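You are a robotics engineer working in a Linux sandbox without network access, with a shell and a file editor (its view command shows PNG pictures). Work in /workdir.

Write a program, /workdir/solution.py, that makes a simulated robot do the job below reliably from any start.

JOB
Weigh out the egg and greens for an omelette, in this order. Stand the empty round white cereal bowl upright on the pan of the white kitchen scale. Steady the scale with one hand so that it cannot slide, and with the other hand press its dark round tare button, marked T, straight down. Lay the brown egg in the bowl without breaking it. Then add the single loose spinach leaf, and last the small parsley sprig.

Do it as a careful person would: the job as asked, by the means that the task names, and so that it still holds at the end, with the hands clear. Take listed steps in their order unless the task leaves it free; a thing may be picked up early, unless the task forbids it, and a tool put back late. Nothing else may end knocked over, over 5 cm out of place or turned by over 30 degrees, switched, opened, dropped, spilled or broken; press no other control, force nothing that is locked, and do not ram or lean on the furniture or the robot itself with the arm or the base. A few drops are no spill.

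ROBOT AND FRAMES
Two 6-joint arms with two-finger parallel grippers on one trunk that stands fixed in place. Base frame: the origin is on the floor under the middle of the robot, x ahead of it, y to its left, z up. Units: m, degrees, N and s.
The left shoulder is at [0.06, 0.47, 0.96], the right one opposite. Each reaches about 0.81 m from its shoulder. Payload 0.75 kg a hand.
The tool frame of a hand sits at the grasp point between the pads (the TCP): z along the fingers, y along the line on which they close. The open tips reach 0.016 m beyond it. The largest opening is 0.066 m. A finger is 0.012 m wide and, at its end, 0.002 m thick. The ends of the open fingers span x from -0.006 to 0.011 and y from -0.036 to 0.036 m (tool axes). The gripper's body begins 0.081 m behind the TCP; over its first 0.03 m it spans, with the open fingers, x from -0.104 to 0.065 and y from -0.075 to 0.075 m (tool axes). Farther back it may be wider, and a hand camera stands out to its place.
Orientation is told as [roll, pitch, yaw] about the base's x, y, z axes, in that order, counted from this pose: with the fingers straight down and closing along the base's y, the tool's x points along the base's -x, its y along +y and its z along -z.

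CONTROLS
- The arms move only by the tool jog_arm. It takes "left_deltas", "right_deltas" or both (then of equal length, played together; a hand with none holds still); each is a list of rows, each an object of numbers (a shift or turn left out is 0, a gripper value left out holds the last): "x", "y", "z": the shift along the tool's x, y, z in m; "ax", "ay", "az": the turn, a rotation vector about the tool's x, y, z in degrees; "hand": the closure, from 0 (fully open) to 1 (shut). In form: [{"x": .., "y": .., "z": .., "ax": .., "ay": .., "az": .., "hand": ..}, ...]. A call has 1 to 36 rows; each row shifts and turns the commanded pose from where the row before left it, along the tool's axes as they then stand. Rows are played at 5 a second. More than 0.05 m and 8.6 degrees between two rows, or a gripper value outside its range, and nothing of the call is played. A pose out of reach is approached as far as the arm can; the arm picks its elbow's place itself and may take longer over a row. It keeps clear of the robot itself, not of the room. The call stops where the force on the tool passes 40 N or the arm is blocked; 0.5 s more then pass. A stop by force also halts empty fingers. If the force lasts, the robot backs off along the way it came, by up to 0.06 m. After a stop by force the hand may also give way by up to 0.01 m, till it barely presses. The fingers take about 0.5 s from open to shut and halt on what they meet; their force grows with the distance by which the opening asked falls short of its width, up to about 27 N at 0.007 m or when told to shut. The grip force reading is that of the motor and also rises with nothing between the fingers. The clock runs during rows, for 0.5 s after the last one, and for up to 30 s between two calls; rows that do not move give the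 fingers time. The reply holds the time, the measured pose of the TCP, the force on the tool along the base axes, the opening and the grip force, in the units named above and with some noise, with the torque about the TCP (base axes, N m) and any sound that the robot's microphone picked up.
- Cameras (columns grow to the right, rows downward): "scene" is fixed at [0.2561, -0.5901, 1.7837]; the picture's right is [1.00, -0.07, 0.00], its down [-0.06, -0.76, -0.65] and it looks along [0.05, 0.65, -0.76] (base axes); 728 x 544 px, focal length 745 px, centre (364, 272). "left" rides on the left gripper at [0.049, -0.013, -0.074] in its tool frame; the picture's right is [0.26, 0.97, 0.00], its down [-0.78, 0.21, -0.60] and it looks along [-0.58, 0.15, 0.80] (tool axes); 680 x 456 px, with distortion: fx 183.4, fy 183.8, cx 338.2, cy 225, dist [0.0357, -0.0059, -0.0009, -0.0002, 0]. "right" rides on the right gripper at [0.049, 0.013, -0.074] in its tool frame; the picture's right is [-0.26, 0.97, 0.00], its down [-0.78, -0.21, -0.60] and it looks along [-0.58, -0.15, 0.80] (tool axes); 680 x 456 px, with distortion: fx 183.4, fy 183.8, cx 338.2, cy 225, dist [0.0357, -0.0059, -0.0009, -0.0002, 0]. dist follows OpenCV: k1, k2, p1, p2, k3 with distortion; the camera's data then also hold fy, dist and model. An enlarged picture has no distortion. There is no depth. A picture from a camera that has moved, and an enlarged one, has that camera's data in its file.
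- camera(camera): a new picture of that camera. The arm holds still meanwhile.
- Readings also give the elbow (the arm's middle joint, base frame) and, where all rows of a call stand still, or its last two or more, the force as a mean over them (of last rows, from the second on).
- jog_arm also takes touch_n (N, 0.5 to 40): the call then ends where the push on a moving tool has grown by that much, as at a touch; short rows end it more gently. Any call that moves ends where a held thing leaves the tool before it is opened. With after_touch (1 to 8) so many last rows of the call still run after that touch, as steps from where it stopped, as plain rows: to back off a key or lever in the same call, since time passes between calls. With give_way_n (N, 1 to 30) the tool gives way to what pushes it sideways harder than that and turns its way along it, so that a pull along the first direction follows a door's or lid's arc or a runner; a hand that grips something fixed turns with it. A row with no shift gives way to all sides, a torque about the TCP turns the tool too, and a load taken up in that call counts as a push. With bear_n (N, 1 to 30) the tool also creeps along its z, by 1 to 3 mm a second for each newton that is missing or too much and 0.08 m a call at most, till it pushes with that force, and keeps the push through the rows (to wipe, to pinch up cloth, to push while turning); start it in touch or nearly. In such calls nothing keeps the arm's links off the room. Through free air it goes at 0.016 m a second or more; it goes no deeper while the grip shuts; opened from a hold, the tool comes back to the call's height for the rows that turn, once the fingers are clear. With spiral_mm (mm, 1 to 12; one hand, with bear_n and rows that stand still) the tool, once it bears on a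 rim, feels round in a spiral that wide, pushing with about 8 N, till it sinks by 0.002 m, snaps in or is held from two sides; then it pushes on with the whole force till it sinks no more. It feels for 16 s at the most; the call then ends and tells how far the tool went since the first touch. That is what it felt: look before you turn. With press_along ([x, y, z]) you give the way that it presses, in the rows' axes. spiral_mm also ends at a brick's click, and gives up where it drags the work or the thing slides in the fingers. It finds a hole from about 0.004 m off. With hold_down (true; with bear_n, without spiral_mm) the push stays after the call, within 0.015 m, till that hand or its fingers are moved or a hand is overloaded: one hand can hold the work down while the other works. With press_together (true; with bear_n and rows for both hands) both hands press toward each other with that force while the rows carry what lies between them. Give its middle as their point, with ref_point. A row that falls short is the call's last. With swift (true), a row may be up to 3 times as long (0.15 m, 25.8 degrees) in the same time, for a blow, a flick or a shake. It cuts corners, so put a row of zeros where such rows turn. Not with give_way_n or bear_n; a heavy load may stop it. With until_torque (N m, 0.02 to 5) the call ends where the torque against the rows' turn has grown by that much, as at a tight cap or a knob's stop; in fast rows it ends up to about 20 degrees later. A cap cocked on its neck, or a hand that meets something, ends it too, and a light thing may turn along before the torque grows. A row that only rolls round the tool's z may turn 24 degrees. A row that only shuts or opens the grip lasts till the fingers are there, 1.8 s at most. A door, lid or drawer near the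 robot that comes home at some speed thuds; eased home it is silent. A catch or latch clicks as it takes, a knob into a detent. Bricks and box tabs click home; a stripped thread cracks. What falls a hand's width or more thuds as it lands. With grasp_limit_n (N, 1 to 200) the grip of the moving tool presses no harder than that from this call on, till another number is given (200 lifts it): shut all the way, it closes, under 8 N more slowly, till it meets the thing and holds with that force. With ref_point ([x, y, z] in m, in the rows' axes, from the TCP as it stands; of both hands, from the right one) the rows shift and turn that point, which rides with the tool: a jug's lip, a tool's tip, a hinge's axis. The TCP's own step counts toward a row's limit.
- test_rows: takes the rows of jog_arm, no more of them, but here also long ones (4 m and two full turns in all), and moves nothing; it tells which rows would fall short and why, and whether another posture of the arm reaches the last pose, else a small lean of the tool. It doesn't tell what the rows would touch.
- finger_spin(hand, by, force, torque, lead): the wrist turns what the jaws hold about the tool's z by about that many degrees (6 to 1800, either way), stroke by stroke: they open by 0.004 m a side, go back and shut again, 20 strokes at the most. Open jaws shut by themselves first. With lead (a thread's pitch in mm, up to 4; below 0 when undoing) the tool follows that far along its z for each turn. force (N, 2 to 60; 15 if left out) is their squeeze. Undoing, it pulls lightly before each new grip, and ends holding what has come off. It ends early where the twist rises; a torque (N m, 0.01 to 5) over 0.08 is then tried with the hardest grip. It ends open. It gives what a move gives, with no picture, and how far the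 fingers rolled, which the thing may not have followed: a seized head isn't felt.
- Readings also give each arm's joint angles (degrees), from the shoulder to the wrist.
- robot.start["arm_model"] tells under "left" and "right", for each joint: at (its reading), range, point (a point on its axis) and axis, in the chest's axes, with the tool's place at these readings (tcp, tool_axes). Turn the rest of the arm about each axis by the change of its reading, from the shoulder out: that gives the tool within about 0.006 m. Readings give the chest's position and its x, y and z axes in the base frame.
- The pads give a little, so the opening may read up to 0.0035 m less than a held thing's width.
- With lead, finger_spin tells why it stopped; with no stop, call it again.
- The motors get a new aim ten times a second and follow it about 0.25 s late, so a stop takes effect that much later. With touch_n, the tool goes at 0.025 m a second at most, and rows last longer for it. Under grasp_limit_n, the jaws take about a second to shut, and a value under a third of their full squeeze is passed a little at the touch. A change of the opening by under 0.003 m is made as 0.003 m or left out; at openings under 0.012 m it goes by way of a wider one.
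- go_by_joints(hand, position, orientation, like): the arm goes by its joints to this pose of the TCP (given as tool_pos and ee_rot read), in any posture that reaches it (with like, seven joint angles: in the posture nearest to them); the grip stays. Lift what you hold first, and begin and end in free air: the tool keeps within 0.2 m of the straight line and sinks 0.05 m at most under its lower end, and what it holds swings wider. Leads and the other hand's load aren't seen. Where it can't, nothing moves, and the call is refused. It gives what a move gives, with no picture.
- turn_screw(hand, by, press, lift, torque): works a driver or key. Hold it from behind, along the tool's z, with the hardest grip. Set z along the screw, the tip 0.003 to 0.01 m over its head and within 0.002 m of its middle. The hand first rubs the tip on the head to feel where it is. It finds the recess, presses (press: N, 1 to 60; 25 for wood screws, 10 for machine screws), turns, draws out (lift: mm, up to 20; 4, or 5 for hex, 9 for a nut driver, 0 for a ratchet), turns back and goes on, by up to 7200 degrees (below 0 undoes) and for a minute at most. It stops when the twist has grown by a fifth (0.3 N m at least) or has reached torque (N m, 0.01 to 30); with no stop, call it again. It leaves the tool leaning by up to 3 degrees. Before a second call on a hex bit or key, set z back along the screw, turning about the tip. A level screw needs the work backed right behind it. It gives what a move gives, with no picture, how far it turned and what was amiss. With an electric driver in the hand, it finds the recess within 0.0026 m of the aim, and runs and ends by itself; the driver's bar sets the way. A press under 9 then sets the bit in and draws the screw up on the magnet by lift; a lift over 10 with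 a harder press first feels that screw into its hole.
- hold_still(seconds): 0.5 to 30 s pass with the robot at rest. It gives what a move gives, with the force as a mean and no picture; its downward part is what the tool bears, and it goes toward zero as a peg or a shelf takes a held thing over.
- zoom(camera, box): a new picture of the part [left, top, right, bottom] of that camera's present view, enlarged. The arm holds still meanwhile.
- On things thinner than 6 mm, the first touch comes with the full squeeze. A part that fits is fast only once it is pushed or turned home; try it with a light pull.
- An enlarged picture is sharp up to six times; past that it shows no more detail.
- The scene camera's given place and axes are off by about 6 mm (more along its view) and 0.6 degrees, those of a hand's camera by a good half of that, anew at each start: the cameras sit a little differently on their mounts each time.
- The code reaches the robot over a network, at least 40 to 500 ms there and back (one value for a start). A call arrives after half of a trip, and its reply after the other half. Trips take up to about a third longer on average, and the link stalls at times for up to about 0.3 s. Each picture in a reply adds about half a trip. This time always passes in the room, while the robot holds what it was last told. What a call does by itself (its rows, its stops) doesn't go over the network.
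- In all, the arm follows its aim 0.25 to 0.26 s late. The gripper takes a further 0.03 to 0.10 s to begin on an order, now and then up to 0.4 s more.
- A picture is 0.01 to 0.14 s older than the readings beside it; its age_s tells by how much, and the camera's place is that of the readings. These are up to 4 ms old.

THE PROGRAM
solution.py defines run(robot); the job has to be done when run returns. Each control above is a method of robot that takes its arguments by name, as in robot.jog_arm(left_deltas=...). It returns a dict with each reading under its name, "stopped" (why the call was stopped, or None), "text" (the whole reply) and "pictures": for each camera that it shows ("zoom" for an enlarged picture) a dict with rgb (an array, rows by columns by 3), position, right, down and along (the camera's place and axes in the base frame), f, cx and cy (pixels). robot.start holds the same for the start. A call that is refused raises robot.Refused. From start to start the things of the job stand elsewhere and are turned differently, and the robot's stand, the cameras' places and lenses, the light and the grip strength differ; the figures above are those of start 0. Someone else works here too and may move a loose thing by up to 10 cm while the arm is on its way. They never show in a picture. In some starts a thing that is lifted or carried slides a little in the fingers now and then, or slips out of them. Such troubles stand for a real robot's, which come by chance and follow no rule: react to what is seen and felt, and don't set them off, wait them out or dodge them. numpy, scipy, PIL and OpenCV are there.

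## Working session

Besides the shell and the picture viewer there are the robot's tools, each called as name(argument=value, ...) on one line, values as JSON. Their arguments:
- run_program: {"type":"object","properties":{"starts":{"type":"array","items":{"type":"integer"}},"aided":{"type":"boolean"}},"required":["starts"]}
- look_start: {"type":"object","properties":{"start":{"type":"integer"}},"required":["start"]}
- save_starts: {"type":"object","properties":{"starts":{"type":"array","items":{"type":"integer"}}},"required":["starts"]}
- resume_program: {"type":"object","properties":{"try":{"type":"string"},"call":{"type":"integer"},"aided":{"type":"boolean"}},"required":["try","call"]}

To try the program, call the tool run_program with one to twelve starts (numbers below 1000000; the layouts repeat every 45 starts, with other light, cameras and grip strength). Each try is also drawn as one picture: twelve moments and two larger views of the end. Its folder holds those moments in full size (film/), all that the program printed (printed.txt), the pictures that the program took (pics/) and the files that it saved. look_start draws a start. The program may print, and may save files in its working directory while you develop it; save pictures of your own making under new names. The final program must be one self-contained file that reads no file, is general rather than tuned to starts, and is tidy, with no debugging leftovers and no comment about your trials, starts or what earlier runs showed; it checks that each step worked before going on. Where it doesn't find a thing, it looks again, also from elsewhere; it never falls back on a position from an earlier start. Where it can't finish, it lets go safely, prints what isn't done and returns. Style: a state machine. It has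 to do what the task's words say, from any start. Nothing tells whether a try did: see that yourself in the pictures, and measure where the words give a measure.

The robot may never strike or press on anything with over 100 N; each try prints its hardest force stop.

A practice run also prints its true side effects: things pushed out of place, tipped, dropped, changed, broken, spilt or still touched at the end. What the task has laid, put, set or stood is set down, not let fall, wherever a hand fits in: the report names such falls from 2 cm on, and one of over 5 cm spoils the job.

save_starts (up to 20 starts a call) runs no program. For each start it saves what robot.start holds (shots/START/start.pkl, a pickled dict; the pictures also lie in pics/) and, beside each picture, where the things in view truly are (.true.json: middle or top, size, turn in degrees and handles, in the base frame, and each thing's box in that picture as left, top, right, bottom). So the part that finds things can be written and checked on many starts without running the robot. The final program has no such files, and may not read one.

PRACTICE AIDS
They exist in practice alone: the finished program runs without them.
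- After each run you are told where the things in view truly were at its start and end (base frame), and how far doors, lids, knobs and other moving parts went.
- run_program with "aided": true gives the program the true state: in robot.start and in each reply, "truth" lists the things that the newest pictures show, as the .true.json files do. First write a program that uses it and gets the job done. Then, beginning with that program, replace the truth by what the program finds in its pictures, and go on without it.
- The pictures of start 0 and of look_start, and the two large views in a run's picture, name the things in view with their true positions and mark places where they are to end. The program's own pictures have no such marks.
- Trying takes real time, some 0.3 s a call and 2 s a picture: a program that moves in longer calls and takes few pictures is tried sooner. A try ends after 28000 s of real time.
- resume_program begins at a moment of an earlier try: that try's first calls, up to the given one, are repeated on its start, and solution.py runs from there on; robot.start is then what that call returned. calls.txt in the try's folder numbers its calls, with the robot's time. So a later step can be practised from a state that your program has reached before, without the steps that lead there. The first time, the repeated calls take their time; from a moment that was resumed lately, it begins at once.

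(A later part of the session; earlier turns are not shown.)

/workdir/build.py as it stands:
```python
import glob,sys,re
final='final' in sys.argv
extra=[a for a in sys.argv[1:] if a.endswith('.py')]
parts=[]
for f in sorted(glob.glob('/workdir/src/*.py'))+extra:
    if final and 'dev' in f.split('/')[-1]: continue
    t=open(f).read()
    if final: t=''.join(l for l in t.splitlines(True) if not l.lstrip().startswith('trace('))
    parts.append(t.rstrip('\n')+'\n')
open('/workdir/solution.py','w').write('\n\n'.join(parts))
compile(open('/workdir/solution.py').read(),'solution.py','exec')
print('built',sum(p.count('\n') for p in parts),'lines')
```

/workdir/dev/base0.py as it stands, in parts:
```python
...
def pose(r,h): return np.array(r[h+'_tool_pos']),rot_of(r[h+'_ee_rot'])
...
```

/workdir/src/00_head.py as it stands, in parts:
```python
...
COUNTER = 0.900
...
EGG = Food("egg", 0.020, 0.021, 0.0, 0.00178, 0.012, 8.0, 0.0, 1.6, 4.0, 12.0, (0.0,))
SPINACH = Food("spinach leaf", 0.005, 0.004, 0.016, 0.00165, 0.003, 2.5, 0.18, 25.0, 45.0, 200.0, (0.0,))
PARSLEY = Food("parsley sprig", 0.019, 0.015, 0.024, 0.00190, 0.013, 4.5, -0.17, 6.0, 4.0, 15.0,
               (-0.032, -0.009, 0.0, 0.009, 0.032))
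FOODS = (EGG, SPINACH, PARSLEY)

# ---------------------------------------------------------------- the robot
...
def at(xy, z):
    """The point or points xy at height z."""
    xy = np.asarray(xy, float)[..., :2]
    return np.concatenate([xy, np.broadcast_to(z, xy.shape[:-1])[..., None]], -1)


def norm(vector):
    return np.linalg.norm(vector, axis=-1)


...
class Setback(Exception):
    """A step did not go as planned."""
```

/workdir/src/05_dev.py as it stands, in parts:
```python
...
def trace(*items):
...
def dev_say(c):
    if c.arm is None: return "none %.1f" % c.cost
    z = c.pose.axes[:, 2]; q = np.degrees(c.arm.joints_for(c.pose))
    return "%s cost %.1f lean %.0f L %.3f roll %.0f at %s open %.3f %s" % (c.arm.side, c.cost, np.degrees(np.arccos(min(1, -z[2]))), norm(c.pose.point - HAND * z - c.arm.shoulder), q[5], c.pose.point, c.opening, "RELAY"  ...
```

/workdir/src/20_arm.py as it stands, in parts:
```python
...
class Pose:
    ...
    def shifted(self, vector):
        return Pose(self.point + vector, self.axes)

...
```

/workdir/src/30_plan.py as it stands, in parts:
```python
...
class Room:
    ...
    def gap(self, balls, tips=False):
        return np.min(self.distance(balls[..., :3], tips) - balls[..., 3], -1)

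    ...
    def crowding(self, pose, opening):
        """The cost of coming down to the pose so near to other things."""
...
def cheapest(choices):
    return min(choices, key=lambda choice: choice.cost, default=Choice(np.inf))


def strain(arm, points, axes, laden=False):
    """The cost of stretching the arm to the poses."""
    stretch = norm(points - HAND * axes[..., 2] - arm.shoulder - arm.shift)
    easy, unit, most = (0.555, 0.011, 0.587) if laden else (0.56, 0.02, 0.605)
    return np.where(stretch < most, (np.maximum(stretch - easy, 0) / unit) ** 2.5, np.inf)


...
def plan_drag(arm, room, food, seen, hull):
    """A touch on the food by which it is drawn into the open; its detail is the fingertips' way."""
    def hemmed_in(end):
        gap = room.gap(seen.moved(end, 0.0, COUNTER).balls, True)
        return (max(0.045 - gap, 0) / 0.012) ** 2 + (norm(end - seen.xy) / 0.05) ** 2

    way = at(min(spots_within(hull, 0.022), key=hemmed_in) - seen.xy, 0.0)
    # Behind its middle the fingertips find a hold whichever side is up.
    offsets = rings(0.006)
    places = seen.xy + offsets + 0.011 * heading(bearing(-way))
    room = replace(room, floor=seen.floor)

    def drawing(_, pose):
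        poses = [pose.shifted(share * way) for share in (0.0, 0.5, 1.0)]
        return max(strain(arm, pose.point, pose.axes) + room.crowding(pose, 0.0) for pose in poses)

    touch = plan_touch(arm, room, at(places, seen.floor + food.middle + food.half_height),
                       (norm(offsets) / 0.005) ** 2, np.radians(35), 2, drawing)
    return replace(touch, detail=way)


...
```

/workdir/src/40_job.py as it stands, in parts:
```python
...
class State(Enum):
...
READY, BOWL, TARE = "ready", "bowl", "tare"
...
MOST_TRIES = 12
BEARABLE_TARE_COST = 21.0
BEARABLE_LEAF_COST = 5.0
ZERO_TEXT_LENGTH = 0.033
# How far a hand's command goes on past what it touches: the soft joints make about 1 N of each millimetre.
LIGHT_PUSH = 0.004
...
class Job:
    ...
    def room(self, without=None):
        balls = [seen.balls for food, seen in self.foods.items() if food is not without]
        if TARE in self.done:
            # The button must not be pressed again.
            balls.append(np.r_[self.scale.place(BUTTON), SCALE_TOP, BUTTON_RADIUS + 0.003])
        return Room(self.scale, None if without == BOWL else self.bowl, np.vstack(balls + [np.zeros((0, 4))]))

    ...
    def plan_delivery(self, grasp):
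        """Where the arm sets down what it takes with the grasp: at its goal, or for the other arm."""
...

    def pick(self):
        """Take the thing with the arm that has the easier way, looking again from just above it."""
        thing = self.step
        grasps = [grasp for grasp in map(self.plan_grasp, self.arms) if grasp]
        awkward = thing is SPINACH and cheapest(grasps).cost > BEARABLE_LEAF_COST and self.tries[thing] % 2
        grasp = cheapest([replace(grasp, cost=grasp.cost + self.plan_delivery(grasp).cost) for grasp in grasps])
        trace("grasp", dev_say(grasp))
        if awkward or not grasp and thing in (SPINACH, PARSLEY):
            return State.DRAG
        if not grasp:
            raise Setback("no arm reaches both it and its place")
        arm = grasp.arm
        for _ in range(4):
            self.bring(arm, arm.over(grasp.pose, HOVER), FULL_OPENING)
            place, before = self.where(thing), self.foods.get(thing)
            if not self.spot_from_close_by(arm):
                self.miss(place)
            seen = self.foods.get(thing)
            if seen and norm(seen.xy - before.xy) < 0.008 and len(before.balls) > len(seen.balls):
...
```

```bash
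cd /workdir && python3 - <<'E'
p='src/40_job.py'; t=open(p).read()
old=t[t.index("        awkward = thing is SPINACH and cheapest(grasps)"):t.index("        if not grasp:\n            raise Setback(\"no arm reaches both it")]
new='''        grasp = cheapest([replace(grasp, cost=grasp.cost + self.plan_delivery(grasp).cost) for grasp in grasps])
        trace("grasp", dev_say(grasp))
        if thing in GREENS and self.needs_room(cheapest(grasps) if grasp else grasp):
            return State.DRAG
'''
t=t.replace(old,new)
t=t.replace('''    def pick(self):
''','''    def needs_room(self, grasp):
        """Whether the greens lie so near to something that they are better drawn away from it than grasped there."""
        food, seen = self.step, self.foods[self.step]
        awkward = food is SPINACH and seen.floor == COUNTER and grasp.cost > BEARABLE_LEAF_COST
        return (not grasp or awkward and self.tries[food] % 2) and self.room(food).gap(seen.balls, True) < 0.03

    def pick(self):
''')
open(p,'w').write(t)
p='src/00_head.py'; t=open(p).read()
t=t.replace("FOODS = (EGG, SPINACH, PARSLEY)\n","GREENS = (SPINACH, PARSLEY)\nFOODS = (EGG, *GREENS)\n")
open(p,'w').write(t)
p='src/30_plan.py'; t=open(p).read()
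t=t.replace('''        poses = [pose.shifted(share * way) for share in (0.0, 0.5, 1.0)]
        return max(strain(arm, pose.point, pose.axes) + room.crowding(pose, 0.0) for pose in poses)
''','''        poses = [pose.shifted(shift) for shift in (way / 3, 2 * way / 3, at(way, COUNTER - seen.floor))]
        return max(strain(arm, pose.point, pose.axes) + room.crowding(pose, 0.0) for pose in poses)
''')
t=t.replace("(norm(offsets) / 0.005) ** 2, np.radians(35), 2, drawing)","(norm(offsets) / 0.005) ** 2, np.radians(25), 2, drawing)")
open(p,'w').write(t)
E
grep -n "in (BOWL, EGG)\|SPINACH, PARSLEY" src/*.py; sed -n '/def needs_room/,/arm = grasp.arm/p' src/40_job.py; python3 build.py dev/e18.py
```

```text
src/00_head.py:67:GREENS = (SPINACH, PARSLEY)
src/40_job.py:515:            if self.step in (BOWL, EGG) or arm.pose.point[2] > pose.point[2] + 0.025:
    def needs_room(self, grasp):
        """Whether the greens lie so near to something that they are better drawn away from it than grasped there."""
        food, seen = self.step, self.foods[self.step]
        awkward = food is SPINACH and seen.floor == COUNTER and grasp.cost > BEARABLE_LEAF_COST
        return (not grasp or awkward and self.tries[food] % 2) and self.room(food).gap(seen.balls, True) < 0.03

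    def pick(self):
        """Take the thing with the arm that has the easier way, looking again from just above it."""
        thing = self.step
        grasps = [grasp for grasp in map(self.plan_grasp, self.arms) if grasp]
        grasp = cheapest([replace(grasp, cost=grasp.cost + self.plan_delivery(grasp).cost) for grasp in grasps])
        trace("grasp", dev_say(grasp))
        if thing in GREENS and self.needs_room(cheapest(grasps) if grasp else grasp):
            return State.DRAG
        if not grasp:
            raise Setback("no arm reaches both it and its place")
        arm = grasp.arm
built 2160 lines
```

```bash
cd /workdir && python3 - <<'E'
p='src/40_job.py'; t=open(p).read()
old=t[t.index("    def needs_room(self, grasp):"):t.index("    def pick(self):")]
t=t.replace(old,'''    def cramped(self, food):
        return self.room(food).gap(self.foods[food].balls, True) < CRAMPED_GAP

    def awkward(self, food, grasps):
        """Whether to give the greens room before the next grasp: at every other try, if it is likely to fail."""
        hard = food is SPINACH and self.foods[food].floor == COUNTER and cheapest(grasps).cost > BEARABLE_LEAF_COST
        return self.tries[food] % 2 == 1 and (hard or self.tries[food] > MOST_TRIES / 3)

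''')
t=t.replace("        if thing in GREENS and self.needs_room(cheapest(grasps) if grasp else grasp):\n","        if thing in GREENS and self.cramped(thing) and (not grasp or self.awkward(thing, grasps)):\n")
t=t.replace("BEARABLE_LEAF_COST = 5.0\n","BEARABLE_LEAF_COST = 5.0\nCRAMPED_GAP = 0.03\n")
t=t.replace("if self.step in (BOWL, EGG) or arm.pose","if self.step not in GREENS or arm.pose")
open(p,'w').write(t)
E
python3 build.py dev/e18.py
```

```text
built 2163 lines
```

run_program(starts=[1,7,10,17,26,43], aided=true)

```text
start 1: the program ran to its end; ended at 876 s after 527 calls; force stops 0; side effects: none; picture: runs/058_start1/film.png
truly, at the start (base frame, m): cereal bowl middle [0.424, 0.247, 0.934], turned -85.0 degrees; kitchen scale pan top [0.491, 0.004, 0.918], turned -133.0 degrees; kitchen scale middle [0.478, 0.016, 0.909], turned -133.0 degrees; kitchen scale tare button middle [0.378, 0.034, 0.919], slid to -0.0 (shut 0.0, open 0.002); egg middle [0.442, -0.151, 0.919], turned 153.0 degrees; spinach leaf middle [0.291, -0.237, 0.904], turned -170.0 degrees; parsley sprig middle [0.28, 0.133, 0.921], turned 92.0 degrees; top right island drawer middle [0.477, 0.02, 0.779], slid to 0.0 (shut 0.0, open 0.475)
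truly, at the end (base frame, m): cereal bowl middle [0.482, -0.018, 0.952], turned -104.0 degrees; kitchen scale pan top [0.491, 0.004, 0.918], turned -133.0 degrees; kitchen scale middle [0.478, 0.016, 0.909], turned -133.0 degrees; kitchen scale tare button middle [0.378, 0.034, 0.919], slid to -0.0 (shut 0.0, open 0.002); egg middle [0.442, -0.151, 0.919], turned 153.0 degrees; spinach leaf middle [0.471, -0.124, 0.904], turned -84.0 degrees; parsley sprig middle [0.504, -0.034, 0.956], turned -111.0 degrees; china garlic spoon middle [0.585, 0.645, 0.916], turned -59.0 degrees; square dinner plate middle [0.659, 0.452, 0.914], turned -83.0 degrees; china salt spoon middle [0.636, 0.669, 0.916], turned -57.0 degrees
truly, parts that move: kitchen scale tare button slides from 0 (shut) to 2 (open) mm: -0 at the start, -0 to 0.1 on the way, -0 at the end; top right island drawer slides from 0 (shut) to 475 (open) mm: 0 at the start, 0 to 0 on the way, 0 at the end; dial turns from 0 (shut) to 355 (open) degrees: 0 at the start, 0 to 0 on the way, 0 at the end; second right island drawer slides from 0 (shut) to 475 (open) mm: 0 at the start, 0 to 0 on the way, 0 at the end

start 7: the program ran to its end; ended at 736 s after 486 calls; force stops 0; side effects: none; picture: runs/058_start7/film.png
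truly, at the start (base frame, m): cereal bowl middle [0.359, 0.38, 0.934], turned 10.0 degrees; kitchen scale pan top [0.424, 0.013, 0.918], turned 91.0 degrees; kitchen scale middle [0.442, 0.013, 0.909], turned 91.0 degrees; kitchen scale tare button middle [0.527, 0.069, 0.919], slid to -0.0 (shut 0.0, open 0.002); egg middle [0.423, -0.131, 0.919], turned -50.0 degrees; spinach leaf middle [0.264, -0.144, 0.904], turned -45.0 degrees; parsley sprig middle [0.392, 0.201, 0.921], turned -32.0 degrees; top right island drawer middle [0.477, 0.07, 0.779], slid to 0.0 (shut 0.0, open 0.475)
truly, at the end (base frame, m): cereal bowl middle [0.417, 0.006, 0.952], turned -41.0 degrees; kitchen scale pan top [0.424, 0.013, 0.918], turned 91.0 degrees; kitchen scale middle [0.442, 0.013, 0.909], turned 91.0 degrees; kitchen scale tare button middle [0.527, 0.069, 0.919], slid to -0.0 (shut 0.0, open 0.002); egg middle [0.423, -0.131, 0.919], turned -49.0 degrees; spinach leaf middle [0.42, 0.017, 0.93], turned 48.0 degrees; parsley sprig middle [0.423, 0.004, 0.959], turned 59.0 degrees; square dinner plate middle [0.659, 0.503, 0.914], turned -83.0 degrees
truly, parts that move: kitchen scale tare button slides from 0 (shut) to 2 (open) mm: -0 at the start, -0 to -0 on the way, -0 at the end; top right island drawer slides from 0 (shut) to 475 (open) mm: 0 at the start, 0 to 0 on the way, 0 at the end; dial turns from 0 (shut) to 355 (open) degrees: 0 at the start, 0 to 0 on the way, 0 at the end; second right island drawer slides from 0 (shut) to 475 (open) mm: 0 at the start, 0 to 0 on the way, 0 at the end; third right island drawer slides from 0 (shut) to 475 (open) mm: 0 at the start, 0 to 0 on the way, 0 at the end

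start 10: the program ran to its end; ended at 1017 s after 542 calls; force stops 0; side effects: none; picture: runs/058_start10/film.png
truly, at the start (base frame, m): cereal bowl middle [0.43, 0.15, 0.934], turned -90.0 degrees; kitchen scale pan top [0.468, -0.06, 0.918], turned -90.0 degrees; kitchen scale middle [0.45, -0.06, 0.909], turned -90.0 degrees; kitchen scale tare button middle [0.364, -0.115, 0.919], slid to -0.0 (shut 0.0, open 0.002); egg middle [0.284, -0.315, 0.919], turned -34.0 degrees; spinach leaf middle [0.276, -0.09, 0.904], turned -111.0 degrees; parsley sprig middle [0.283, 0.164, 0.921], turned 136.0 degrees; top right island drawer middle [0.477, -0.03, 0.779], slid to 0.0 (shut 0.0, open 0.475)
truly, at the end (base frame, m): cereal bowl middle [0.474, -0.076, 0.952], turned -101.0 degrees; kitchen scale pan top [0.47, -0.059, 0.918], turned -91.0 degrees; kitchen scale middle [0.452, -0.059, 0.909], turned -91.0 degrees; kitchen scale tare button middle [0.365, -0.112, 0.919], slid to -0.0 (shut 0.0, open 0.002); egg middle [0.284, -0.315, 0.919], turned -34.0 degrees; spinach leaf middle [0.454, -0.103, 0.938], turned 24.0 degrees; parsley sprig middle [0.488, -0.087, 0.949], turned -69.0 degrees; square dinner plate middle [0.659, 0.403, 0.914], turned -83.0 degrees
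truly, parts that move: kitchen scale tare button slides from 0 (shut) to 2 (open) mm: -0 at the start, -0 to -0 on the way, -0 at the end; top right island drawer slides from 0 (shut) to 475 (open) mm: 0 at the start, 0 to 0 on the way, 0 at the end; second right island drawer slides from 0 (shut) to 475 (open) mm: 0 at the start, 0 to 0 on the way, 0 at the end; dial turns from 0 (shut) to 355 (open) degrees: 0 at the start, 0 to 0 on the way, 0 at the end

start 17: the program ran to its end; ended at 594 s after 288 calls; force stops 0; side effects: parsley sprig on the floor; picture: runs/058_start17/film.png
truly, at the start (base frame, m): cereal bowl middle [0.48, 0.25, 0.934], turned -90.0 degrees; kitchen scale pan top [0.406, 0.059, 0.918], turned -82.0 degrees; kitchen scale middle [0.388, 0.057, 0.909], turned -82.0 degrees; kitchen scale tare button middle [0.31, -0.009, 0.919], slid to -0.0 (shut 0.0, open 0.002); egg middle [0.524, -0.13, 0.919], turned 79.0 degrees; spinach leaf middle [0.419, -0.101, 0.904], turned -65.0 degrees; parsley sprig middle [0.313, 0.259, 0.921], turned 63.0 degrees
truly, at the end (base frame, m): cereal bowl middle [0.329, -0.083, 0.935], turned -154.0 degrees; kitchen scale pan top [0.406, 0.06, 0.918], turned -82.0 degrees; kitchen scale middle [0.388, 0.058, 0.909], turned -82.0 degrees; kitchen scale tare button middle [0.31, -0.008, 0.919], slid to -0.0 (shut 0.0, open 0.002); egg middle [0.524, -0.13, 0.919], turned 79.0 degrees; spinach leaf middle [0.445, -0.077, 0.904], turned -175.0 degrees; parsley sprig middle [0.286, 0.619, 0.023], turned -125.0 degrees
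truly, parts that move: kitchen scale tare button slides from 0 (shut) to 2 (open) mm: -0 at the start, -0 to -0 on the way, -0 at the end; top right island drawer slides from 0 (shut) to 475 (open) mm: 0 at the start, 0 to 0 on the way, 0 at the end; second right island drawer slides from 0 (shut) to 475 (open) mm: 0 at the start, 0 to 0 on the way, 0 at the end; dial turns from 0 (shut) to 355 (open) degrees: 0 at the start, 0 to 0 on the way, 0 at the end

start 26: the program ran to its end; ended at 978 s after 605 calls; force stops 0; side effects: none; picture: runs/058_start26/film.png
truly, at the start (base frame, m): cereal bowl middle [0.404, 0.268, 0.934], turned -68.0 degrees; kitchen scale pan top [0.542, -0.05, 0.918], turned 4.0 degrees; kitchen scale middle [0.543, -0.068, 0.909], turned 4.0 degrees; kitchen scale tare button middle [0.604, -0.15, 0.919], slid to -0.0 (shut 0.0, open 0.002); egg middle [0.501, -0.327, 0.919], turned 54.0 degrees; spinach leaf middle [0.316, -0.216, 0.904], turned 76.0 degrees; parsley sprig middle [0.336, 0.059, 0.921], turned 124.0 degrees
truly, at the end (base frame, m): cereal bowl middle [0.529, -0.056, 0.952], turned -108.0 degrees; kitchen scale pan top [0.542, -0.05, 0.918], turned 4.0 degrees; kitchen scale middle [0.543, -0.068, 0.909], turned 4.0 degrees; kitchen scale tare button middle [0.604, -0.15, 0.919], slid to -0.0 (shut 0.0, open 0.002); egg middle [0.501, -0.327, 0.919], turned 54.0 degrees; spinach leaf middle [0.535, -0.048, 0.93], turned -175.0 degrees; parsley sprig middle [0.529, -0.064, 0.952], turned -35.0 degrees; china garlic spoon middle [0.635, 0.595, 0.916], turned -59.0 degrees
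truly, parts that move: kitchen scale tare button slides from 0 (shut) to 2 (open) mm: -0 at the start, -0 to -0 on the way, -0 at the end; top right island drawer slides from 0 (shut) to 475 (open) mm: 0 at the start, 0 to 0 on the way, 0 at the end; dial turns from 0 (shut) to 355 (open) degrees: 0 at the start, 0 to 0 on the way, 0 at the end; second right island drawer slides from 0 (shut) to 475 (open) mm: 0 at the start, 0 to 0 on the way, 0 at the end; third right island drawer slides from 0 (shut) to 475 (open) mm: 0 at the start, 0 to 0 on the way, 0 at the end

start 43: the program ran to its end; ended at 1093 s after 603 calls; force stops 0; side effects: none; picture: runs/058_start43/film.png
truly, at the start (base frame, m): cereal bowl middle [0.456, 0.245, 0.934], turned 178.0 degrees; kitchen scale pan top [0.518, -0.06, 0.918], turned -90.0 degrees; kitchen scale middle [0.5, -0.06, 0.909], turned -90.0 degrees; kitchen scale tare button middle [0.414, -0.115, 0.919], slid to -0.0 (shut 0.0, open 0.002); egg middle [0.56, -0.31, 0.919], turned 73.0 degrees; spinach leaf middle [0.323, -0.266, 0.904], turned -25.0 degrees; parsley sprig middle [0.396, 0.084, 0.921], turned 90.0 degrees
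truly, at the end (base frame, m): cereal bowl middle [0.354, 0.085, 0.934], turned -178.0 degrees; kitchen scale pan top [0.519, -0.06, 0.918], turned -90.0 degrees; kitchen scale middle [0.501, -0.06, 0.909], turned -90.0 degrees; kitchen scale tare button middle [0.414, -0.115, 0.919], slid to -0.0 (shut 0.0, open 0.002); egg middle [0.56, -0.31, 0.919], turned 73.0 degrees; spinach leaf middle [0.351, 0.083, 0.912], turned -103.0 degrees; parsley sprig middle [0.497, -0.09, 0.939], turned 161.0 degrees; china garlic spoon middle [0.635, 0.595, 0.916], turned -59.0 degrees
truly, parts that move: kitchen scale tare button slides from 0 (shut) to 2 (open) mm: -0 at the start, -0 to -0 on the way, -0 at the end; top right island drawer slides from 0 (shut) to 475 (open) mm: 0 at the start, 0 to 0 on the way, 0 at the end; second right island drawer slides from 0 (shut) to 475 (open) mm: 0 at the start, 0 to 0 on the way, 0 at the end; dial turns from 0 (shut) to 355 (open) degrees: 0 at the start, 0 to 0 on the way, 0 at the end
```

```bash
cd /workdir && grep RESULT runs/058*/log.txt | sed 's/runs.058_start//; s/.log.txt:RESULT//' | grep -E "DR|FAIL|!" | cut -c1-220; for s in 17 43; do echo "== $s"; grep -nE "^=====|SETBACK|MOVED|RESULT" runs/058_start$s/log.txt | sed -E 's/  jog.*\| /jog /' | awk '{k=$0; sub(/^[0-9]+:/,"",k); print}' | grep -E "bowl|SETBACK|RESULT" | cut -c1-200 | head -50; done
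```

```text
1 spin bowl 100 scale 38 z 4 tilt 10 OK NE LO PI DR LO PI
1 spin bowl 91 scale 30 z 4 tilt 10 OK NE LO PI DR LO PI !ld thing left the tool RE NE LO PI DR LO PI !ld thing left the tool RE NE LO PI
1 spin bowl 138 scale 74 z 4 tilt 10 OK NE LO PI DR LO PI
1 spin bowl 109 scale 44 z 4 tilt 173 OK NE LO PI DR LO PI
1 spin bowl 111 scale 20 z 4 tilt 10 FAIL NE LO PI DR !find no room beside it RE NE LO PI DR !find no room beside it RE NE LO PI DR !find no room beside it RE NE LO PI DR !find no room beside it RE NE LO PI DR !find no r
1 pars bowl 103 scale -26 z 18 tilt 115 OK NE LO PI !ld thing left the tool RE NE LO PI
10 spin bowl 105 scale -16 z 22 tilt 10 OK NE LO PI !did not get hold of it RE NE LO PI DR LO PI DR LO PI
10 spin bowl 151 scale 30 z 4 tilt 173 OK NE LO PI DR LO PI
10 pars bowl 160 scale 29 z 35 tilt 125 OK NE LO PI !no longer where it was RE NE LO PI
10 pars bowl 229 scale 90 z 21 tilt 21 OK NE LO PI !ld thing left the tool RE
17 spin bowl 95 scale 18 z 4 tilt 10 FAIL NE LO PI DR !is in the fingers' way RE NE LO PI PI DR LO PI PI DR !is in the fingers' way RE NE LO PI PI DR LO PI PI DR LO PI PI DR
17 pars bowl 587 scale 487 z -877 tilt 162 FAIL NE LO !it is not in sight RE NE LO !it is not in sight RE NE LO !it is not in sight
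26 spin bowl 126 scale 26 z 4 tilt 10 OK NE LO PI DR !is in the fingers' way RE NE LO PI !did not get hold of it RE NE LO PI DR LO PI !ld thing left the tool RE NE LO PI
26 spin bowl 105 scale 28 z 4 tilt 10 OK NE LO PI DR LO PI
43 spin bowl 117 scale 21 z 4 tilt 10 OK NE LO PI DR LO PI
43 spin bowl 131 scale 24 z 4 tilt 10 OK NE LO PI DR LO PI
43 pars bowl 179 scale 67 z 6 tilt 115 OK NE LO PI !is in the fingers' way RE NE LO PI !no longer where it was RE NE LO PI !no longer where it was RE NE LO PI !is in the fingers' way RE NE LO PI
7 spin bowl 118 scale 26 z 4 tilt 173 OK NE LO PI DR LO PI
7 spin bowl 101 scale 28 z 4 tilt 173 OK NE LO PI DR LO PI
7 spin bowl 168 scale 96 z 4 tilt 10 OK NE LO PI DR LO PI
7 spin bowl 113 scale 23 z 4 tilt 10 OK NE LO PI DR LO PI
== 17
1:===== SURVEY cereal bowl
7:===== CALIBRATE cereal bowl
34:===== SURVEY cereal bowl
43:===== NEXT cereal bowl
44:===== LOOK cereal bowl
49:===== PICK cereal bowl
74:===== PLACE cereal bowl
94:===== LOOK cereal bowl
100:===== NEXT cereal bowl
168:jog [0.442, -0.041, 0.904] tilt 10 MOVED cereal bowl [0.402, 0.046, 0.953]->[0.404, 0.033, 0.961]
170:jog [0.442, -0.041, 0.904] tilt 10 MOVED cereal bowl [0.404, 0.033, 0.961]->[0.408, 0.028, 0.963]
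172:SETBACK something is in the fingers' way
176:jog [0.442, -0.041, 0.904] tilt 10 MOVED cereal bowl [0.408, 0.028, 0.963]->[0.405, 0.025, 0.993]
180:jog [0.442, -0.041, 0.904] tilt 10 MOVED cereal bowl [0.405, 0.025, 0.993]->[0.378, -0.072, 0.942]
209:jog [0.442, -0.041, 0.904] tilt 10 MOVED cereal bowl [0.378, -0.072, 0.942]->[0.377, -0.08, 0.934]
217:jog [0.442, -0.041, 0.904] tilt 10 MOVED cereal bowl [0.377, -0.08, 0.934]->[0.372, -0.082, 0.934]
222:jog [0.439, -0.048, 0.904] tilt 10 MOVED cereal bowl [0.372, -0.082, 0.934]->[0.348, -0.084, 0.934]
249:SETBACK something is in the fingers' way
298:jog [0.439, -0.048, 0.904] tilt 10 MOVED cereal bowl [0.348, -0.084, 0.934]->[0.34, -0.084, 0.934]
331:jog [0.438, -0.049, 0.904] tilt 4 MOVED cereal bowl [0.34, -0.084, 0.934]->[0.329, -0.084, 0.936]
382:RESULT spin bowl 95 scale 18 z 4 tilt 10 FAIL NE LO PI DR !is in the fingers' way RE NE LO PI PI DR LO PI PI DR !is in the fingers' way RE NE LO PI PI DR LO PI PI DR LO PI PI DR
474:RESULT pars bowl 158 scale 56 z 21 tilt 21 OK NE LO PI
530:RESULT pars bowl 99 scale -2 z 12 tilt 138 OK NE LO PI
584:SETBACK it is not in sight
634:SETBACK it is not in sight
684:SETBACK it is not in sight
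685:RESULT pars bowl 587 scale 487 z -877 tilt 162 FAIL NE LO !it is not in sight RE NE LO !it is not in sight RE NE LO !it is not in sight
== 43
1:===== SURVEY cereal bowl
7:===== CALIBRATE cereal bowl
34:===== SURVEY cereal bowl
43:===== NEXT cereal bowl
44:===== LOOK cereal bowl
49:===== PICK cereal bowl
74:===== PLACE cereal bowl
97:===== LOOK cereal bowl
102:===== PICK cereal bowl
131:===== PLACE cereal bowl
157:===== LOOK cereal bowl
163:===== NEXT cereal bowl
250:RESULT spin bowl 85 scale -22 z 22 tilt 10 OK NE LO PI
303:RESULT spin bowl 86 scale -22 z 22 tilt 10 OK NE LO PI
354:RESULT spin bowl 190 scale 95 z 4 tilt 10 OK NE LO PI
435:RESULT spin bowl 117 scale 21 z 4 tilt 10 OK NE LO PI DR LO PI
514:RESULT spin bowl 131 scale 24 z 4 tilt 10 OK NE LO PI DR LO PI
566:RESULT spin bowl 152 scale 57 z 4 tilt 10 OK NE LO PI
639:SETBACK something is in the fingers' way
755:RESULT pars bowl 140 scale 2 z 34 tilt 59 OK NE LO PI
792:jog [0.449, 0.012, 0.924] tilt 150 MOVED cereal bowl [0.513, -0.064, 0.954]->[0.517, -0.06, 0.952]
794:jog [0.446, 0.017, 0.94] tilt 163 MOVED cereal bowl [0.517, -0.06, 0.952]->[0.521, -0.056, 0.952] MOVED spinach leaf [0.515, -0.061, 0.93]->[0.523, -0.054, 0.93]
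796:jog [0.438, 0.026, 0.93] tilt 138 MOVED cereal bowl [0.521, -0.056, 0.952]->[0.518, -0.052, 0.955] MOVED spinach leaf [0.523, -0.054, 0.93]->[0.521, -0.05, 0.932]
798:RESULT pars bowl 96 scale -11 z 18 tilt 137 OK NE LO PI
799:jog [0.422, 0.088, 0.906] tilt 115 MOVED cereal bowl [0.518, -0.052, 0.955]->[0.459, 0.016, 0.963] MOVED spinach leaf [0.521, -0.05, 0.932]->[0.465, 0.016, 0.937] MOVED parsley sprig [0.438, 0.026
801:jog [0.422, 0.088, 0.906] tilt 115 MOVED cereal bowl [0.459, 0.016, 0.963]->[0.452, 0.01, 0.952] MOVED spinach leaf [0.465, 0.016, 0.937]->[0.463, 0.019, 0.93]
831:jog [0.422, 0.088, 0.906] tilt 115 MOVED cereal bowl [0.452, 0.01, 0.952]->[0.442, 0.006, 0.952] MOVED spinach leaf [0.463, 0.019, 0.93]->[0.455, 0.014, 0.93]
836:jog [0.422, 0.088, 0.906] tilt 115 MOVED cereal bowl [0.442, 0.006, 0.952]->[0.434, 0.009, 0.959] MOVED spinach leaf [0.455, 0.014, 0.93]->[0.451, 0.015, 0.939]
841:jog [0.422, 0.088, 0.906] tilt 115 MOVED cereal bowl [0.434, 0.009, 0.959]->[0.427, 0.013, 0.963] MOVED spinach leaf [0.451, 0.015, 0.939]->[0.44, 0.021, 0.943]
843:jog [0.42, 0.094, 0.906] tilt 117 MOVED cereal bowl [0.427, 0.013, 0.963]->[0.399, 0.015, 0.965] MOVED spinach leaf [0.44, 0.021, 0.943]->[0.412, 0.02, 0.943]
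845:jog [0.421, 0.126, 0.936] tilt 141 MOVED cereal bowl [0.399, 0.015, 0.965]->[0.399, 0.021, 0.965]
847:SETBACK something is in the fingers' way
851:jog [0.442, 0.137, 0.923] tilt 162 MOVED cereal bowl [0.399, 0.021, 0.965]->[0.396, 0.024, 0.964]
855:jog [0.442, 0.137, 0.923] tilt 162 MOVED cereal bowl [0.396, 0.024, 0.964]->[0.438, -0.001, 0.952] MOVED spinach leaf [0.412, 0.02, 0.943]->[0.431, 0.01, 0.93]
866:jog [0.442, 0.137, 0.923] tilt 162 MOVED cereal bowl [0.438, -0.001, 0.952]->[0.45, 0.022, 0.954] MOVED spinach leaf [0.431, 0.01, 0.93]->[0.44, 0.026, 0.93]
871:jog [0.443, 0.148, 0.923] tilt 162 MOVED cereal bowl [0.45, 0.022, 0.954]->[0.447, 0.048, 0.945] MOVED spinach leaf [0.44, 0.026, 0.93]->[0.437, 0.05, 0.92]
875:SETBACK it is no longer where it was
892:jog [0.452, 0.205, 0.907] tilt 153 MOVED cereal bowl [0.447, 0.048, 0.945]->[0.388, 0.142, 0.937] MOVED spinach leaf [0.437, 0.05, 0.92]->[0.374, 0.151, 0.917] MOVED parsley sprig [0.443, 0.148, 0
896:SETBACK it is no longer where it was
939:jog [0.454, 0.206, 0.907] tilt 153 MOVED cereal bowl [0.388, 0.142, 0.937]->[0.386, 0.146, 0.937]
944:jog [0.455, 0.202, 0.907] tilt 153 MOVED cereal bowl [0.386, 0.146, 0.937]->[0.375, 0.141, 0.948] MOVED spinach leaf [0.375, 0.151, 0.912]->[0.367, 0.139, 0.922]
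946:jog [0.456, 0.202, 0.907] tilt 153 MOVED cereal bowl [0.375, 0.141, 0.948]->[0.371, 0.146, 0.948] MOVED spinach leaf [0.367, 0.139, 0.922]->[0.365, 0.145, 0.921]
948:jog [0.457, 0.202, 0.907] tilt 152 MOVED cereal bowl [0.371, 0.146, 0.948]->[0.369, 0.152, 0.951] MOVED spinach leaf [0.365, 0.145, 0.921]->[0.361, 0.159, 0.918]
950:jog [0.469, 0.205, 0.908] tilt 154 MOVED cereal bowl [0.369, 0.152, 0.951]->[0.377, 0.15, 0.949] MOVED spinach leaf [0.361, 0.159, 0.918]->[0.362, 0.166, 0.917]
952:SETBACK something is in the fingers' way
954:jog [0.47, 0.205, 0.907] tilt 153 MOVED cereal bowl [0.377, 0.15, 0.949]->[0.369, 0.114, 0.934] MOVED spinach leaf [0.362, 0.166, 0.917]->[0.366, 0.113, 0.914]
988:RESULT pars bowl 179 scale 67 z 6 tilt 115 OK NE LO PI !is in the fingers' way RE NE LO PI !no longer where it was RE NE LO PI !no longer where it was RE NE LO PI !is in the fingers' way RE NE LO 
989:jog [0.42, 0.006, 0.994] tilt 136 MOVED cereal bowl [0.369, 0.114, 0.934]->[0.354, 0.084, 0.934] MOVED spinach leaf [0.366, 0.113, 0.914]->[0.351, 0.083, 0.912]
1033:RESULT pars bowl 108 scale 0 z 41 tilt 162 OK NE LO PI
1091:RESULT pars bowl 96 scale -1 z 36 tilt 21 OK NE LO PI
```

```bash
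cd /workdir && sed -n '150,200p' runs/058_start17/log.txt | grep -v "  miss" | cut -c1-250; echo; sed -n '770,800p' runs/058_start43/log.txt | grep -v "  miss" | cut -c1-220
```

```text
  jog right 179.2000 2 [ 0.4134 -0.0695  1.0343] L 0.553 F 2 1.1000 o 0.0660   | [0.442, -0.041, 0.904] tilt 10
  jog right 180.3000 2 [ 0.4134 -0.0696  1.0343] L 0.553 F 2 1.5000 o 0.0660   | [0.442, -0.041, 0.904] tilt 10
  jog right 184.7000 18 [ 0.3149 -0.4748  1.152 ] L 0.469 F 13 7.4000 o 0.0660   | [0.442, -0.041, 0.904] tilt 10
===== NEXT spinach leaf
===== LOOK spinach leaf
  jog right 189.4000 18 [ 0.4037 -0.0777  1.0474] L 0.567 F 21 -6.8000 o 0.0660   | [0.442, -0.041, 0.904] tilt 10
  look right v015
scale (Scale(xy=array([0.3841, 0.0556]), angle=np.float64(-2.9949010753415197)), np.float32(0.4107143))
bowl [(np.float64(0.47549547467912945), array([0.3964, 0.0423, 0.918 ]))]
food spinach leaf (array([ 0.4366, -0.0422]), -168, np.float64(0.058), np.float64(0.042), True, 0.9)
===== PICK spinach leaf
grasp none inf
===== DRAG spinach leaf
drag right cost 4.7 lean 40 L 0.481 roll -5 at [ 0.4409 -0.0441  0.925 ] open 0.000 [ 0.0034 -0.0428  0.    ]
  jog right 194.6000 10 [ 0.4385 -0.0398  0.979 ] L 0.490 F 7 6.4000 o 0.0306   | [0.442, -0.041, 0.904] tilt 10
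  jog right 195.7000 2 [ 0.4387 -0.0404  0.9744] L 0.490 F 3 2.1000 o 0.0034   | [0.442, -0.041, 0.904] tilt 10 MOVED cereal bowl [0.402, 0.046, 0.953]->[0.404, 0.033, 0.961]
  jog right 196.9000 1 [ 0.4388 -0.0405  0.9742] L 0.490 F 5 4.0000 o 0.0033   | [0.442, -0.041, 0.904] tilt 10
  jog right 198.6000 5 [ 0.4439 -0.0442  0.966 ] L 0.489 F 13 10.0000 o 0.0041   | [0.442, -0.041, 0.904] tilt 10 MOVED cereal bowl [0.404, 0.033, 0.961]->[0.408, 0.028, 0.963]
SETBACK something is in the fingers' way
===== RECOVER spinach leaf
  jog right 200.5000 5 [ 0.4417 -0.0456  0.9774] L 0.489 F 20 -5.4000 o 0.0034   | [0.442, -0.041, 0.904] tilt 10
  jog right 202.1000 4 [ 0.4401 -0.0478  1.0096] L 0.489 F 21 -4.2000 o 0.0034   | [0.442, -0.041, 0.904] tilt 10 MOVED cereal bowl [0.408, 0.028, 0.963]->[0.405, 0.025, 0.993]
===== NEXT spinach leaf
===== LOOK spinach leaf
  jog right 204.4000 8 [ 0.4179 -0.0611  1.0546] L 0.565 F 24 -8.8000 o 0.0657   | [0.442, -0.041, 0.904] tilt 10 MOVED cereal bowl [0.405, 0.025, 0.993]->[0.378, -0.072, 0.942]
  look right v016
scale (Scale(xy=array([0.3853, 0.0579]), angle=np.float64(-3.039068566378893)), np.float32(0.06814345))
bowl [(np.float64(0.1047947747366769), array([0.3749, 0.0148, 0.918 ]))]
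food spinach leaf None
  jog right 207.0000 6 [ 0.3759 -0.1101  1.1586] L 0.562 F 20 8.6000 o 0.0657   | [0.442, -0.041, 0.904] tilt 10
  look right v017
scale (Scale(xy=array([0.3854, 0.0543]), angle=np.float64(-2.9989392384113285)), np.float32(0.55769676))
bowl [(np.float64(0.12837869242617958), array([0.366 , 0.0118, 0.918 ]))]
food spinach leaf None
  jog right 211.9000 15 [ 0.314  -0.4749  1.1495] L 0.467 F 13 7.0000 o 0.0657   | [0.442, -0.041, 0.904] tilt 10
  look scene v018
scale (Scale(xy=array([0.3863, 0.0567]), angle=np.float64(-3.006709230738029)), np.float32(0.256883))
bowl [(np.float64(0.1661013883702895), array([0.3901, 0.0681, 0.918 ]))]
food spinach leaf (array([ 0.4418, -0.0441]), 59, np.float64(0.052), np.float64(0.038), False, 0.9)
===== PICK spinach leaf
grasp right cost 18.3 lean 23 L 0.531 roll 124 at [ 0.4425 -0.0484  0.9179] open 0.061 0.03949506440481165
  jog right 218.5000 21 [ 0.4404 -0.047   0.9818] L 0.537 F 9 1.3000 o 0.0657   | [0.442, -0.041, 0.904] tilt 10

food parsley sprig (array([ 0.4547, -0.0127]), 49, np.float64(0.066), np.float64(0.034), True, 0.918)
===== PICK parsley sprig
grasp right cost 12.2 lean 28 L 0.561 roll -0 at [ 0.4484 -0.0162  0.9477] open 0.062 0.03978813439700506
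  jog right 726.9000 5 [ 0.4463 -0.022   1.0248] L 0.571 F 26 -6.4000 o 0.0660   | [0.453, 0.01, 0.918] tilt 137
  look right v064
food parsley sprig (array([ 0.4544, -0.0109]), 48, np.float64(0.069), np.float64(0.033), True, 0.918)
grasp right cost 8.1 lean 28 L 0.562 roll 1 at [ 0.4466 -0.016   0.9472] open 0.060 0.037511302766058206
  jog right 729.1000 4 [ 0.4467 -0.0153  0.9929] L 0.573 F 28 -6.4000 o 0.0600   | [0.453, 0.01, 0.918] tilt 137
  look right v065
food parsley sprig (array([ 0.4545, -0.0122]), 49, np.float64(0.067), np.float64(0.036), True, 0.918)
still there [ 0.0383 -1.304   0.    ]
  jog right 730.7000 3 [ 0.4452 -0.0139  0.9768] L 0.573 F 6 1.2000 o 0.0600   | [0.453, 0.01, 0.918] tilt 137
  jog right 731.9000 3 [ 0.4465 -0.0176  0.9648] L 0.573 F 17 -2.3000 o 0.0600   | [0.453, 0.01, 0.918] tilt 137
  jog right 733.0000 2 [ 0.4469 -0.0157  0.9594] L 0.573 F 9 3.0000 o 0.0600   | [0.453, 0.01, 0.918] tilt 137
  jog right 734.2000 3 [ 0.4451 -0.0142  0.948 ] L 0.573 F 5 2.7000 o 0.0600   | [0.453, 0.01, 0.918] tilt 137
at grasp [-1.4947  1.8175  0.7437]
  jog right 740.1000 2 [ 0.4499 -0.0172  0.949 ] L 0.573 F 8 6.7000 o 0.0410   | [0.449, 0.012, 0.924] tilt 150 MOVED cereal bowl [0.513, -0.064, 0.954]->[0.517, -0.06, 0.952]
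  jog right 741.0000 1 [ 0.45   -0.0173  0.949 ] L 0.573 F 8 7.6000 o 0.0408   | [0.449, 0.012, 0.924] tilt 152
  jog right 742.9000 6 [ 0.4471 -0.0164  0.9724] L 0.572 F 31 3.9000 o 0.0286   | [0.446, 0.017, 0.94] tilt 163 MOVED cereal bowl [0.517, -0.06, 0.952]->[0.521, -0.056, 0.952] MOVED spinach leaf [0.515, -0.061, 0.93]->[0
  jog right 744.5000 3 [ 0.446  -0.0179  0.9845] L 0.570 F 20 -0.5000 o 0.0036   | [0.438, 0.026, 0.93] tilt 138 MOVED cereal bowl [0.521, -0.056, 0.952]->[0.518, -0.052, 0.955] MOVED spinach leaf [0.523, -0.054, 0.93]->
RESULT pars bowl 96 scale -11 z 18 tilt 137 OK NE LO PI
  jog right 749.7000 20 [ 0.3981 -0.0133  1.0219] L 0.576 F 24 -8.6000 o 0.0074   | [0.422, 0.088, 0.906] tilt 115 MOVED cereal bowl [0.518, -0.052, 0.955]->[0.459, 0.016, 0.963] MOVED spinach leaf [0.521, -0.05, 0.932]-
```

```bash
cd /workdir && cat src/05_dev.py; ls runs/058_start17 | head -20; sed -n '/^def find_bowl/,/^def /p' src/10_vision.py | head -70; cat dev/p22.py | head -50
```

```text
import pickle as _pickle
np.set_printoptions(suppress=True, linewidth=220, precision=4)
_LOG = []
TRACE_FILE = "log.txt"
def trace(*items):
    def show(v):
        if isinstance(v, (float, np.floating)): return "%.4f" % v
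        return str(v)
    line = " ".join(show(v) for v in items)
    if TRACE_FILE is None: print(line)
    elif TRACE_FILE:
        with open(TRACE_FILE, "a") as f: f.write(line + "\n")


_COUNT = [0]
def dev_keep(view):
    _COUNT[0] += 1
    name = "v%03d" % _COUNT[0]
    if TRACE_FILE:
        cv2.imwrite(name + ".jpg", view.rgb[..., ::-1], [cv2.IMWRITE_JPEG_QUALITY, 95])
        _pickle.dump({k: v for k, v in vars(view).items() if k != "rgb"}, open(name + ".pkl", "wb"))
    return name
_WATCH = [None]
_LAST = {}
def dev_note(arm, reply):
    out = ""
    for t in reply.get("truth", []):
        if t["name"] not in ("cereal bowl", "kitchen scale", "egg", "spinach leaf", "parsley sprig"): continue
        c = np.array(t.get("centre", [0, 0, 0]))
        if t["name"] == _WATCH[0]:
            out = "| %s tilt %s" % (t["centre"], t["tilt"]) + (" yaw %s" % t["yaw"] if t["name"] == "kitchen scale" else "") + out
        if t["name"] not in _LAST: _LAST[t["name"]] = c
        if norm(c - _LAST[t["name"]]) > 0.004:
            if t["name"] != _WATCH[0] or norm(arm.pose.point - c) > 0.11:
                out += " MOVED %s %s->%s" % (t["name"], _LAST[t["name"]].tolist(), c.tolist())
            _LAST[t["name"]] = c
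    other = "left" if arm.side == "right" else "right"
    if reply[other + "_tool_pos"][2] < 0.96: out += " other z %.4f Fz %.1f" % (reply[other + "_tool_pos"][2], reply[other + "_wrist_force"][2])
    return out
def dev_watch(name):
    _WATCH[0] = name
    return name
def dev_say(c):
    if c.arm is None: return "none %.1f" % c.cost
    z = c.pose.axes[:, 2]; q = np.degrees(c.arm.joints_for(c.pose))
    return "%s cost %.1f lean %.0f L %.3f roll %.0f at %s open %.3f %s" % (c.arm.side, c.cost, np.degrees(np.arccos(min(1, -z[2]))), norm(c.pose.point - HAND * z - c.arm.shoulder), q[5], c.pose.point, c.opening, "RELAY" if isinstance(c.detail, Sighting) else c.detail if not isinstance(c.detail, Choice) else "")
calls.txt
film
film.png
log.txt
pics
printed.txt
solution.py
v001.jpg
v001.pkl
v002.jpg
v002.pkl
v003.jpg
v003.pkl
v004.jpg
v004.pkl
v005.jpg
v005.pkl
v006.jpg
v006.pkl
v007.jpg
def find_bowl(view, area, floor=COUNTER):
    """The middle of the upright bowl within the area and the strength of the match, or None."""
    z, step = floor + BOWL_HEIGHT, 0.0015
    plan = Plan(view, [area[0] - 0.085, area[1] + 0.085], z, step)
    light = np.log(plan.light + 0.05)
    fine = blur(light, 0.8) - blur(light, 3.0)
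    slope = cv2.Sobel(fine, cv2.CV_32F, 1, 0) + 1j * cv2.Sobel(fine, cv2.CV_32F, 0, 1)
    size = np.abs(slope) + 1e-6
    weight = size / (size + 0.04) * ~morph(plan.hidden | (plan.colour > 0.2), cv2.MORPH_DILATE, 2)
    offsets = np.arange(-54, 55) * step
    spoke = offsets[None, :] + 1j * offsets[:, None] + 1e-9
    inner, outer = (np.exp(-0.5 * ((np.abs(spoke) - r) / 0.0013) ** 2)
                    for r in (RIM_RADIUS - 0.002, RIM_RADIUS + 0.002))
    votes = 0.0
    for power, ring in ((1, inner - 0.5 * outer), (2, 0.5 * (inner + outer))):
        field, kernel = weight * (slope / size) ** power, ring * (spoke / np.abs(spoke)) ** power
        for part in (np.real, np.imag):
            votes = votes + cv2.filter2D(part(field).astype(np.float32), -1, part(kernel).astype(np.float32),
                                         borderType=cv2.BORDER_CONSTANT)
    votes[np.any((plan.xy < area[0]) | (plan.xy > area[1]), -1)] = 0
    peaks = (votes == ndimage.maximum_filter(votes, 15)) & (votes > 0.6 * votes.max()) & (votes > 0)
    # From close by, a small error in the camera's height changes the rim's apparent size.
    shifts = np.arange(-0.004, 0.0041, 0.0008)
    fits = np.array(list(product(shifts, shifts, RIM_RADIUS + np.arange(-0.0045, 0.005, 0.0015))))
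    best = None
    for xy in plan.xy[peaks][np.argsort(-votes[peaks])[:3]]:
        strengths = rim_strength(Plan(view, around(xy, 0.095), z, 0.0007), xy + fits[:, :2], fits[:, 2])
        if best is None or strengths.max() > best[1]:
            best = xy + fits[np.argmax(strengths), :2], strengths.max()
    return best


def behind_bowl(eye, points, bowl):
exec(open('/workdir/dev/p3.py').read().split("if __name__")[0])
for s in map(int,sys.argv[1:]) if len(sys.argv)>1 else range(45):
    job=mkjob(s); t0=time.time()
    b=cheapest([plan_bowl_on_pan(a,job.arms,job.room(BOWL),job.foods.values()) for a in job.arms])
    job.bowl=b.detail if b else at(job.scale.place(PAN),SCALE_TOP)
    out=[]
    del job.foods[EGG]
    for f in (SPINACH,PARSLEY):
        job.step=f; seen=job.foods[f]
        gs=[g for g in map(job.plan_grasp,job.arms) if g]
        gs=[(g,job.plan_delivery(g)) for g in gs]
        if not gs: out.append('NONE'); continue
        g,d=min(gs,key=lambda p:p[0].cost+p[1].cost)
        sw=np.degrees(wrap(2*(bearing(g.pose.axes[:2,1])-np.pi/2-seen.angle))/2)
        out.append('%s sw%4.0f off%3.0f -> %s %s'%(say(g),sw,1000*norm(g.pose.carry([TIP_MIDDLE,0,0.003])[:2]-best_hold(f,seen)),say(d),'RELAY' if isinstance(d.detail,Sighting) else '     '))
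        del job.foods[f]
    print('%2d'%s,' | '.join(out),flush=True)
```

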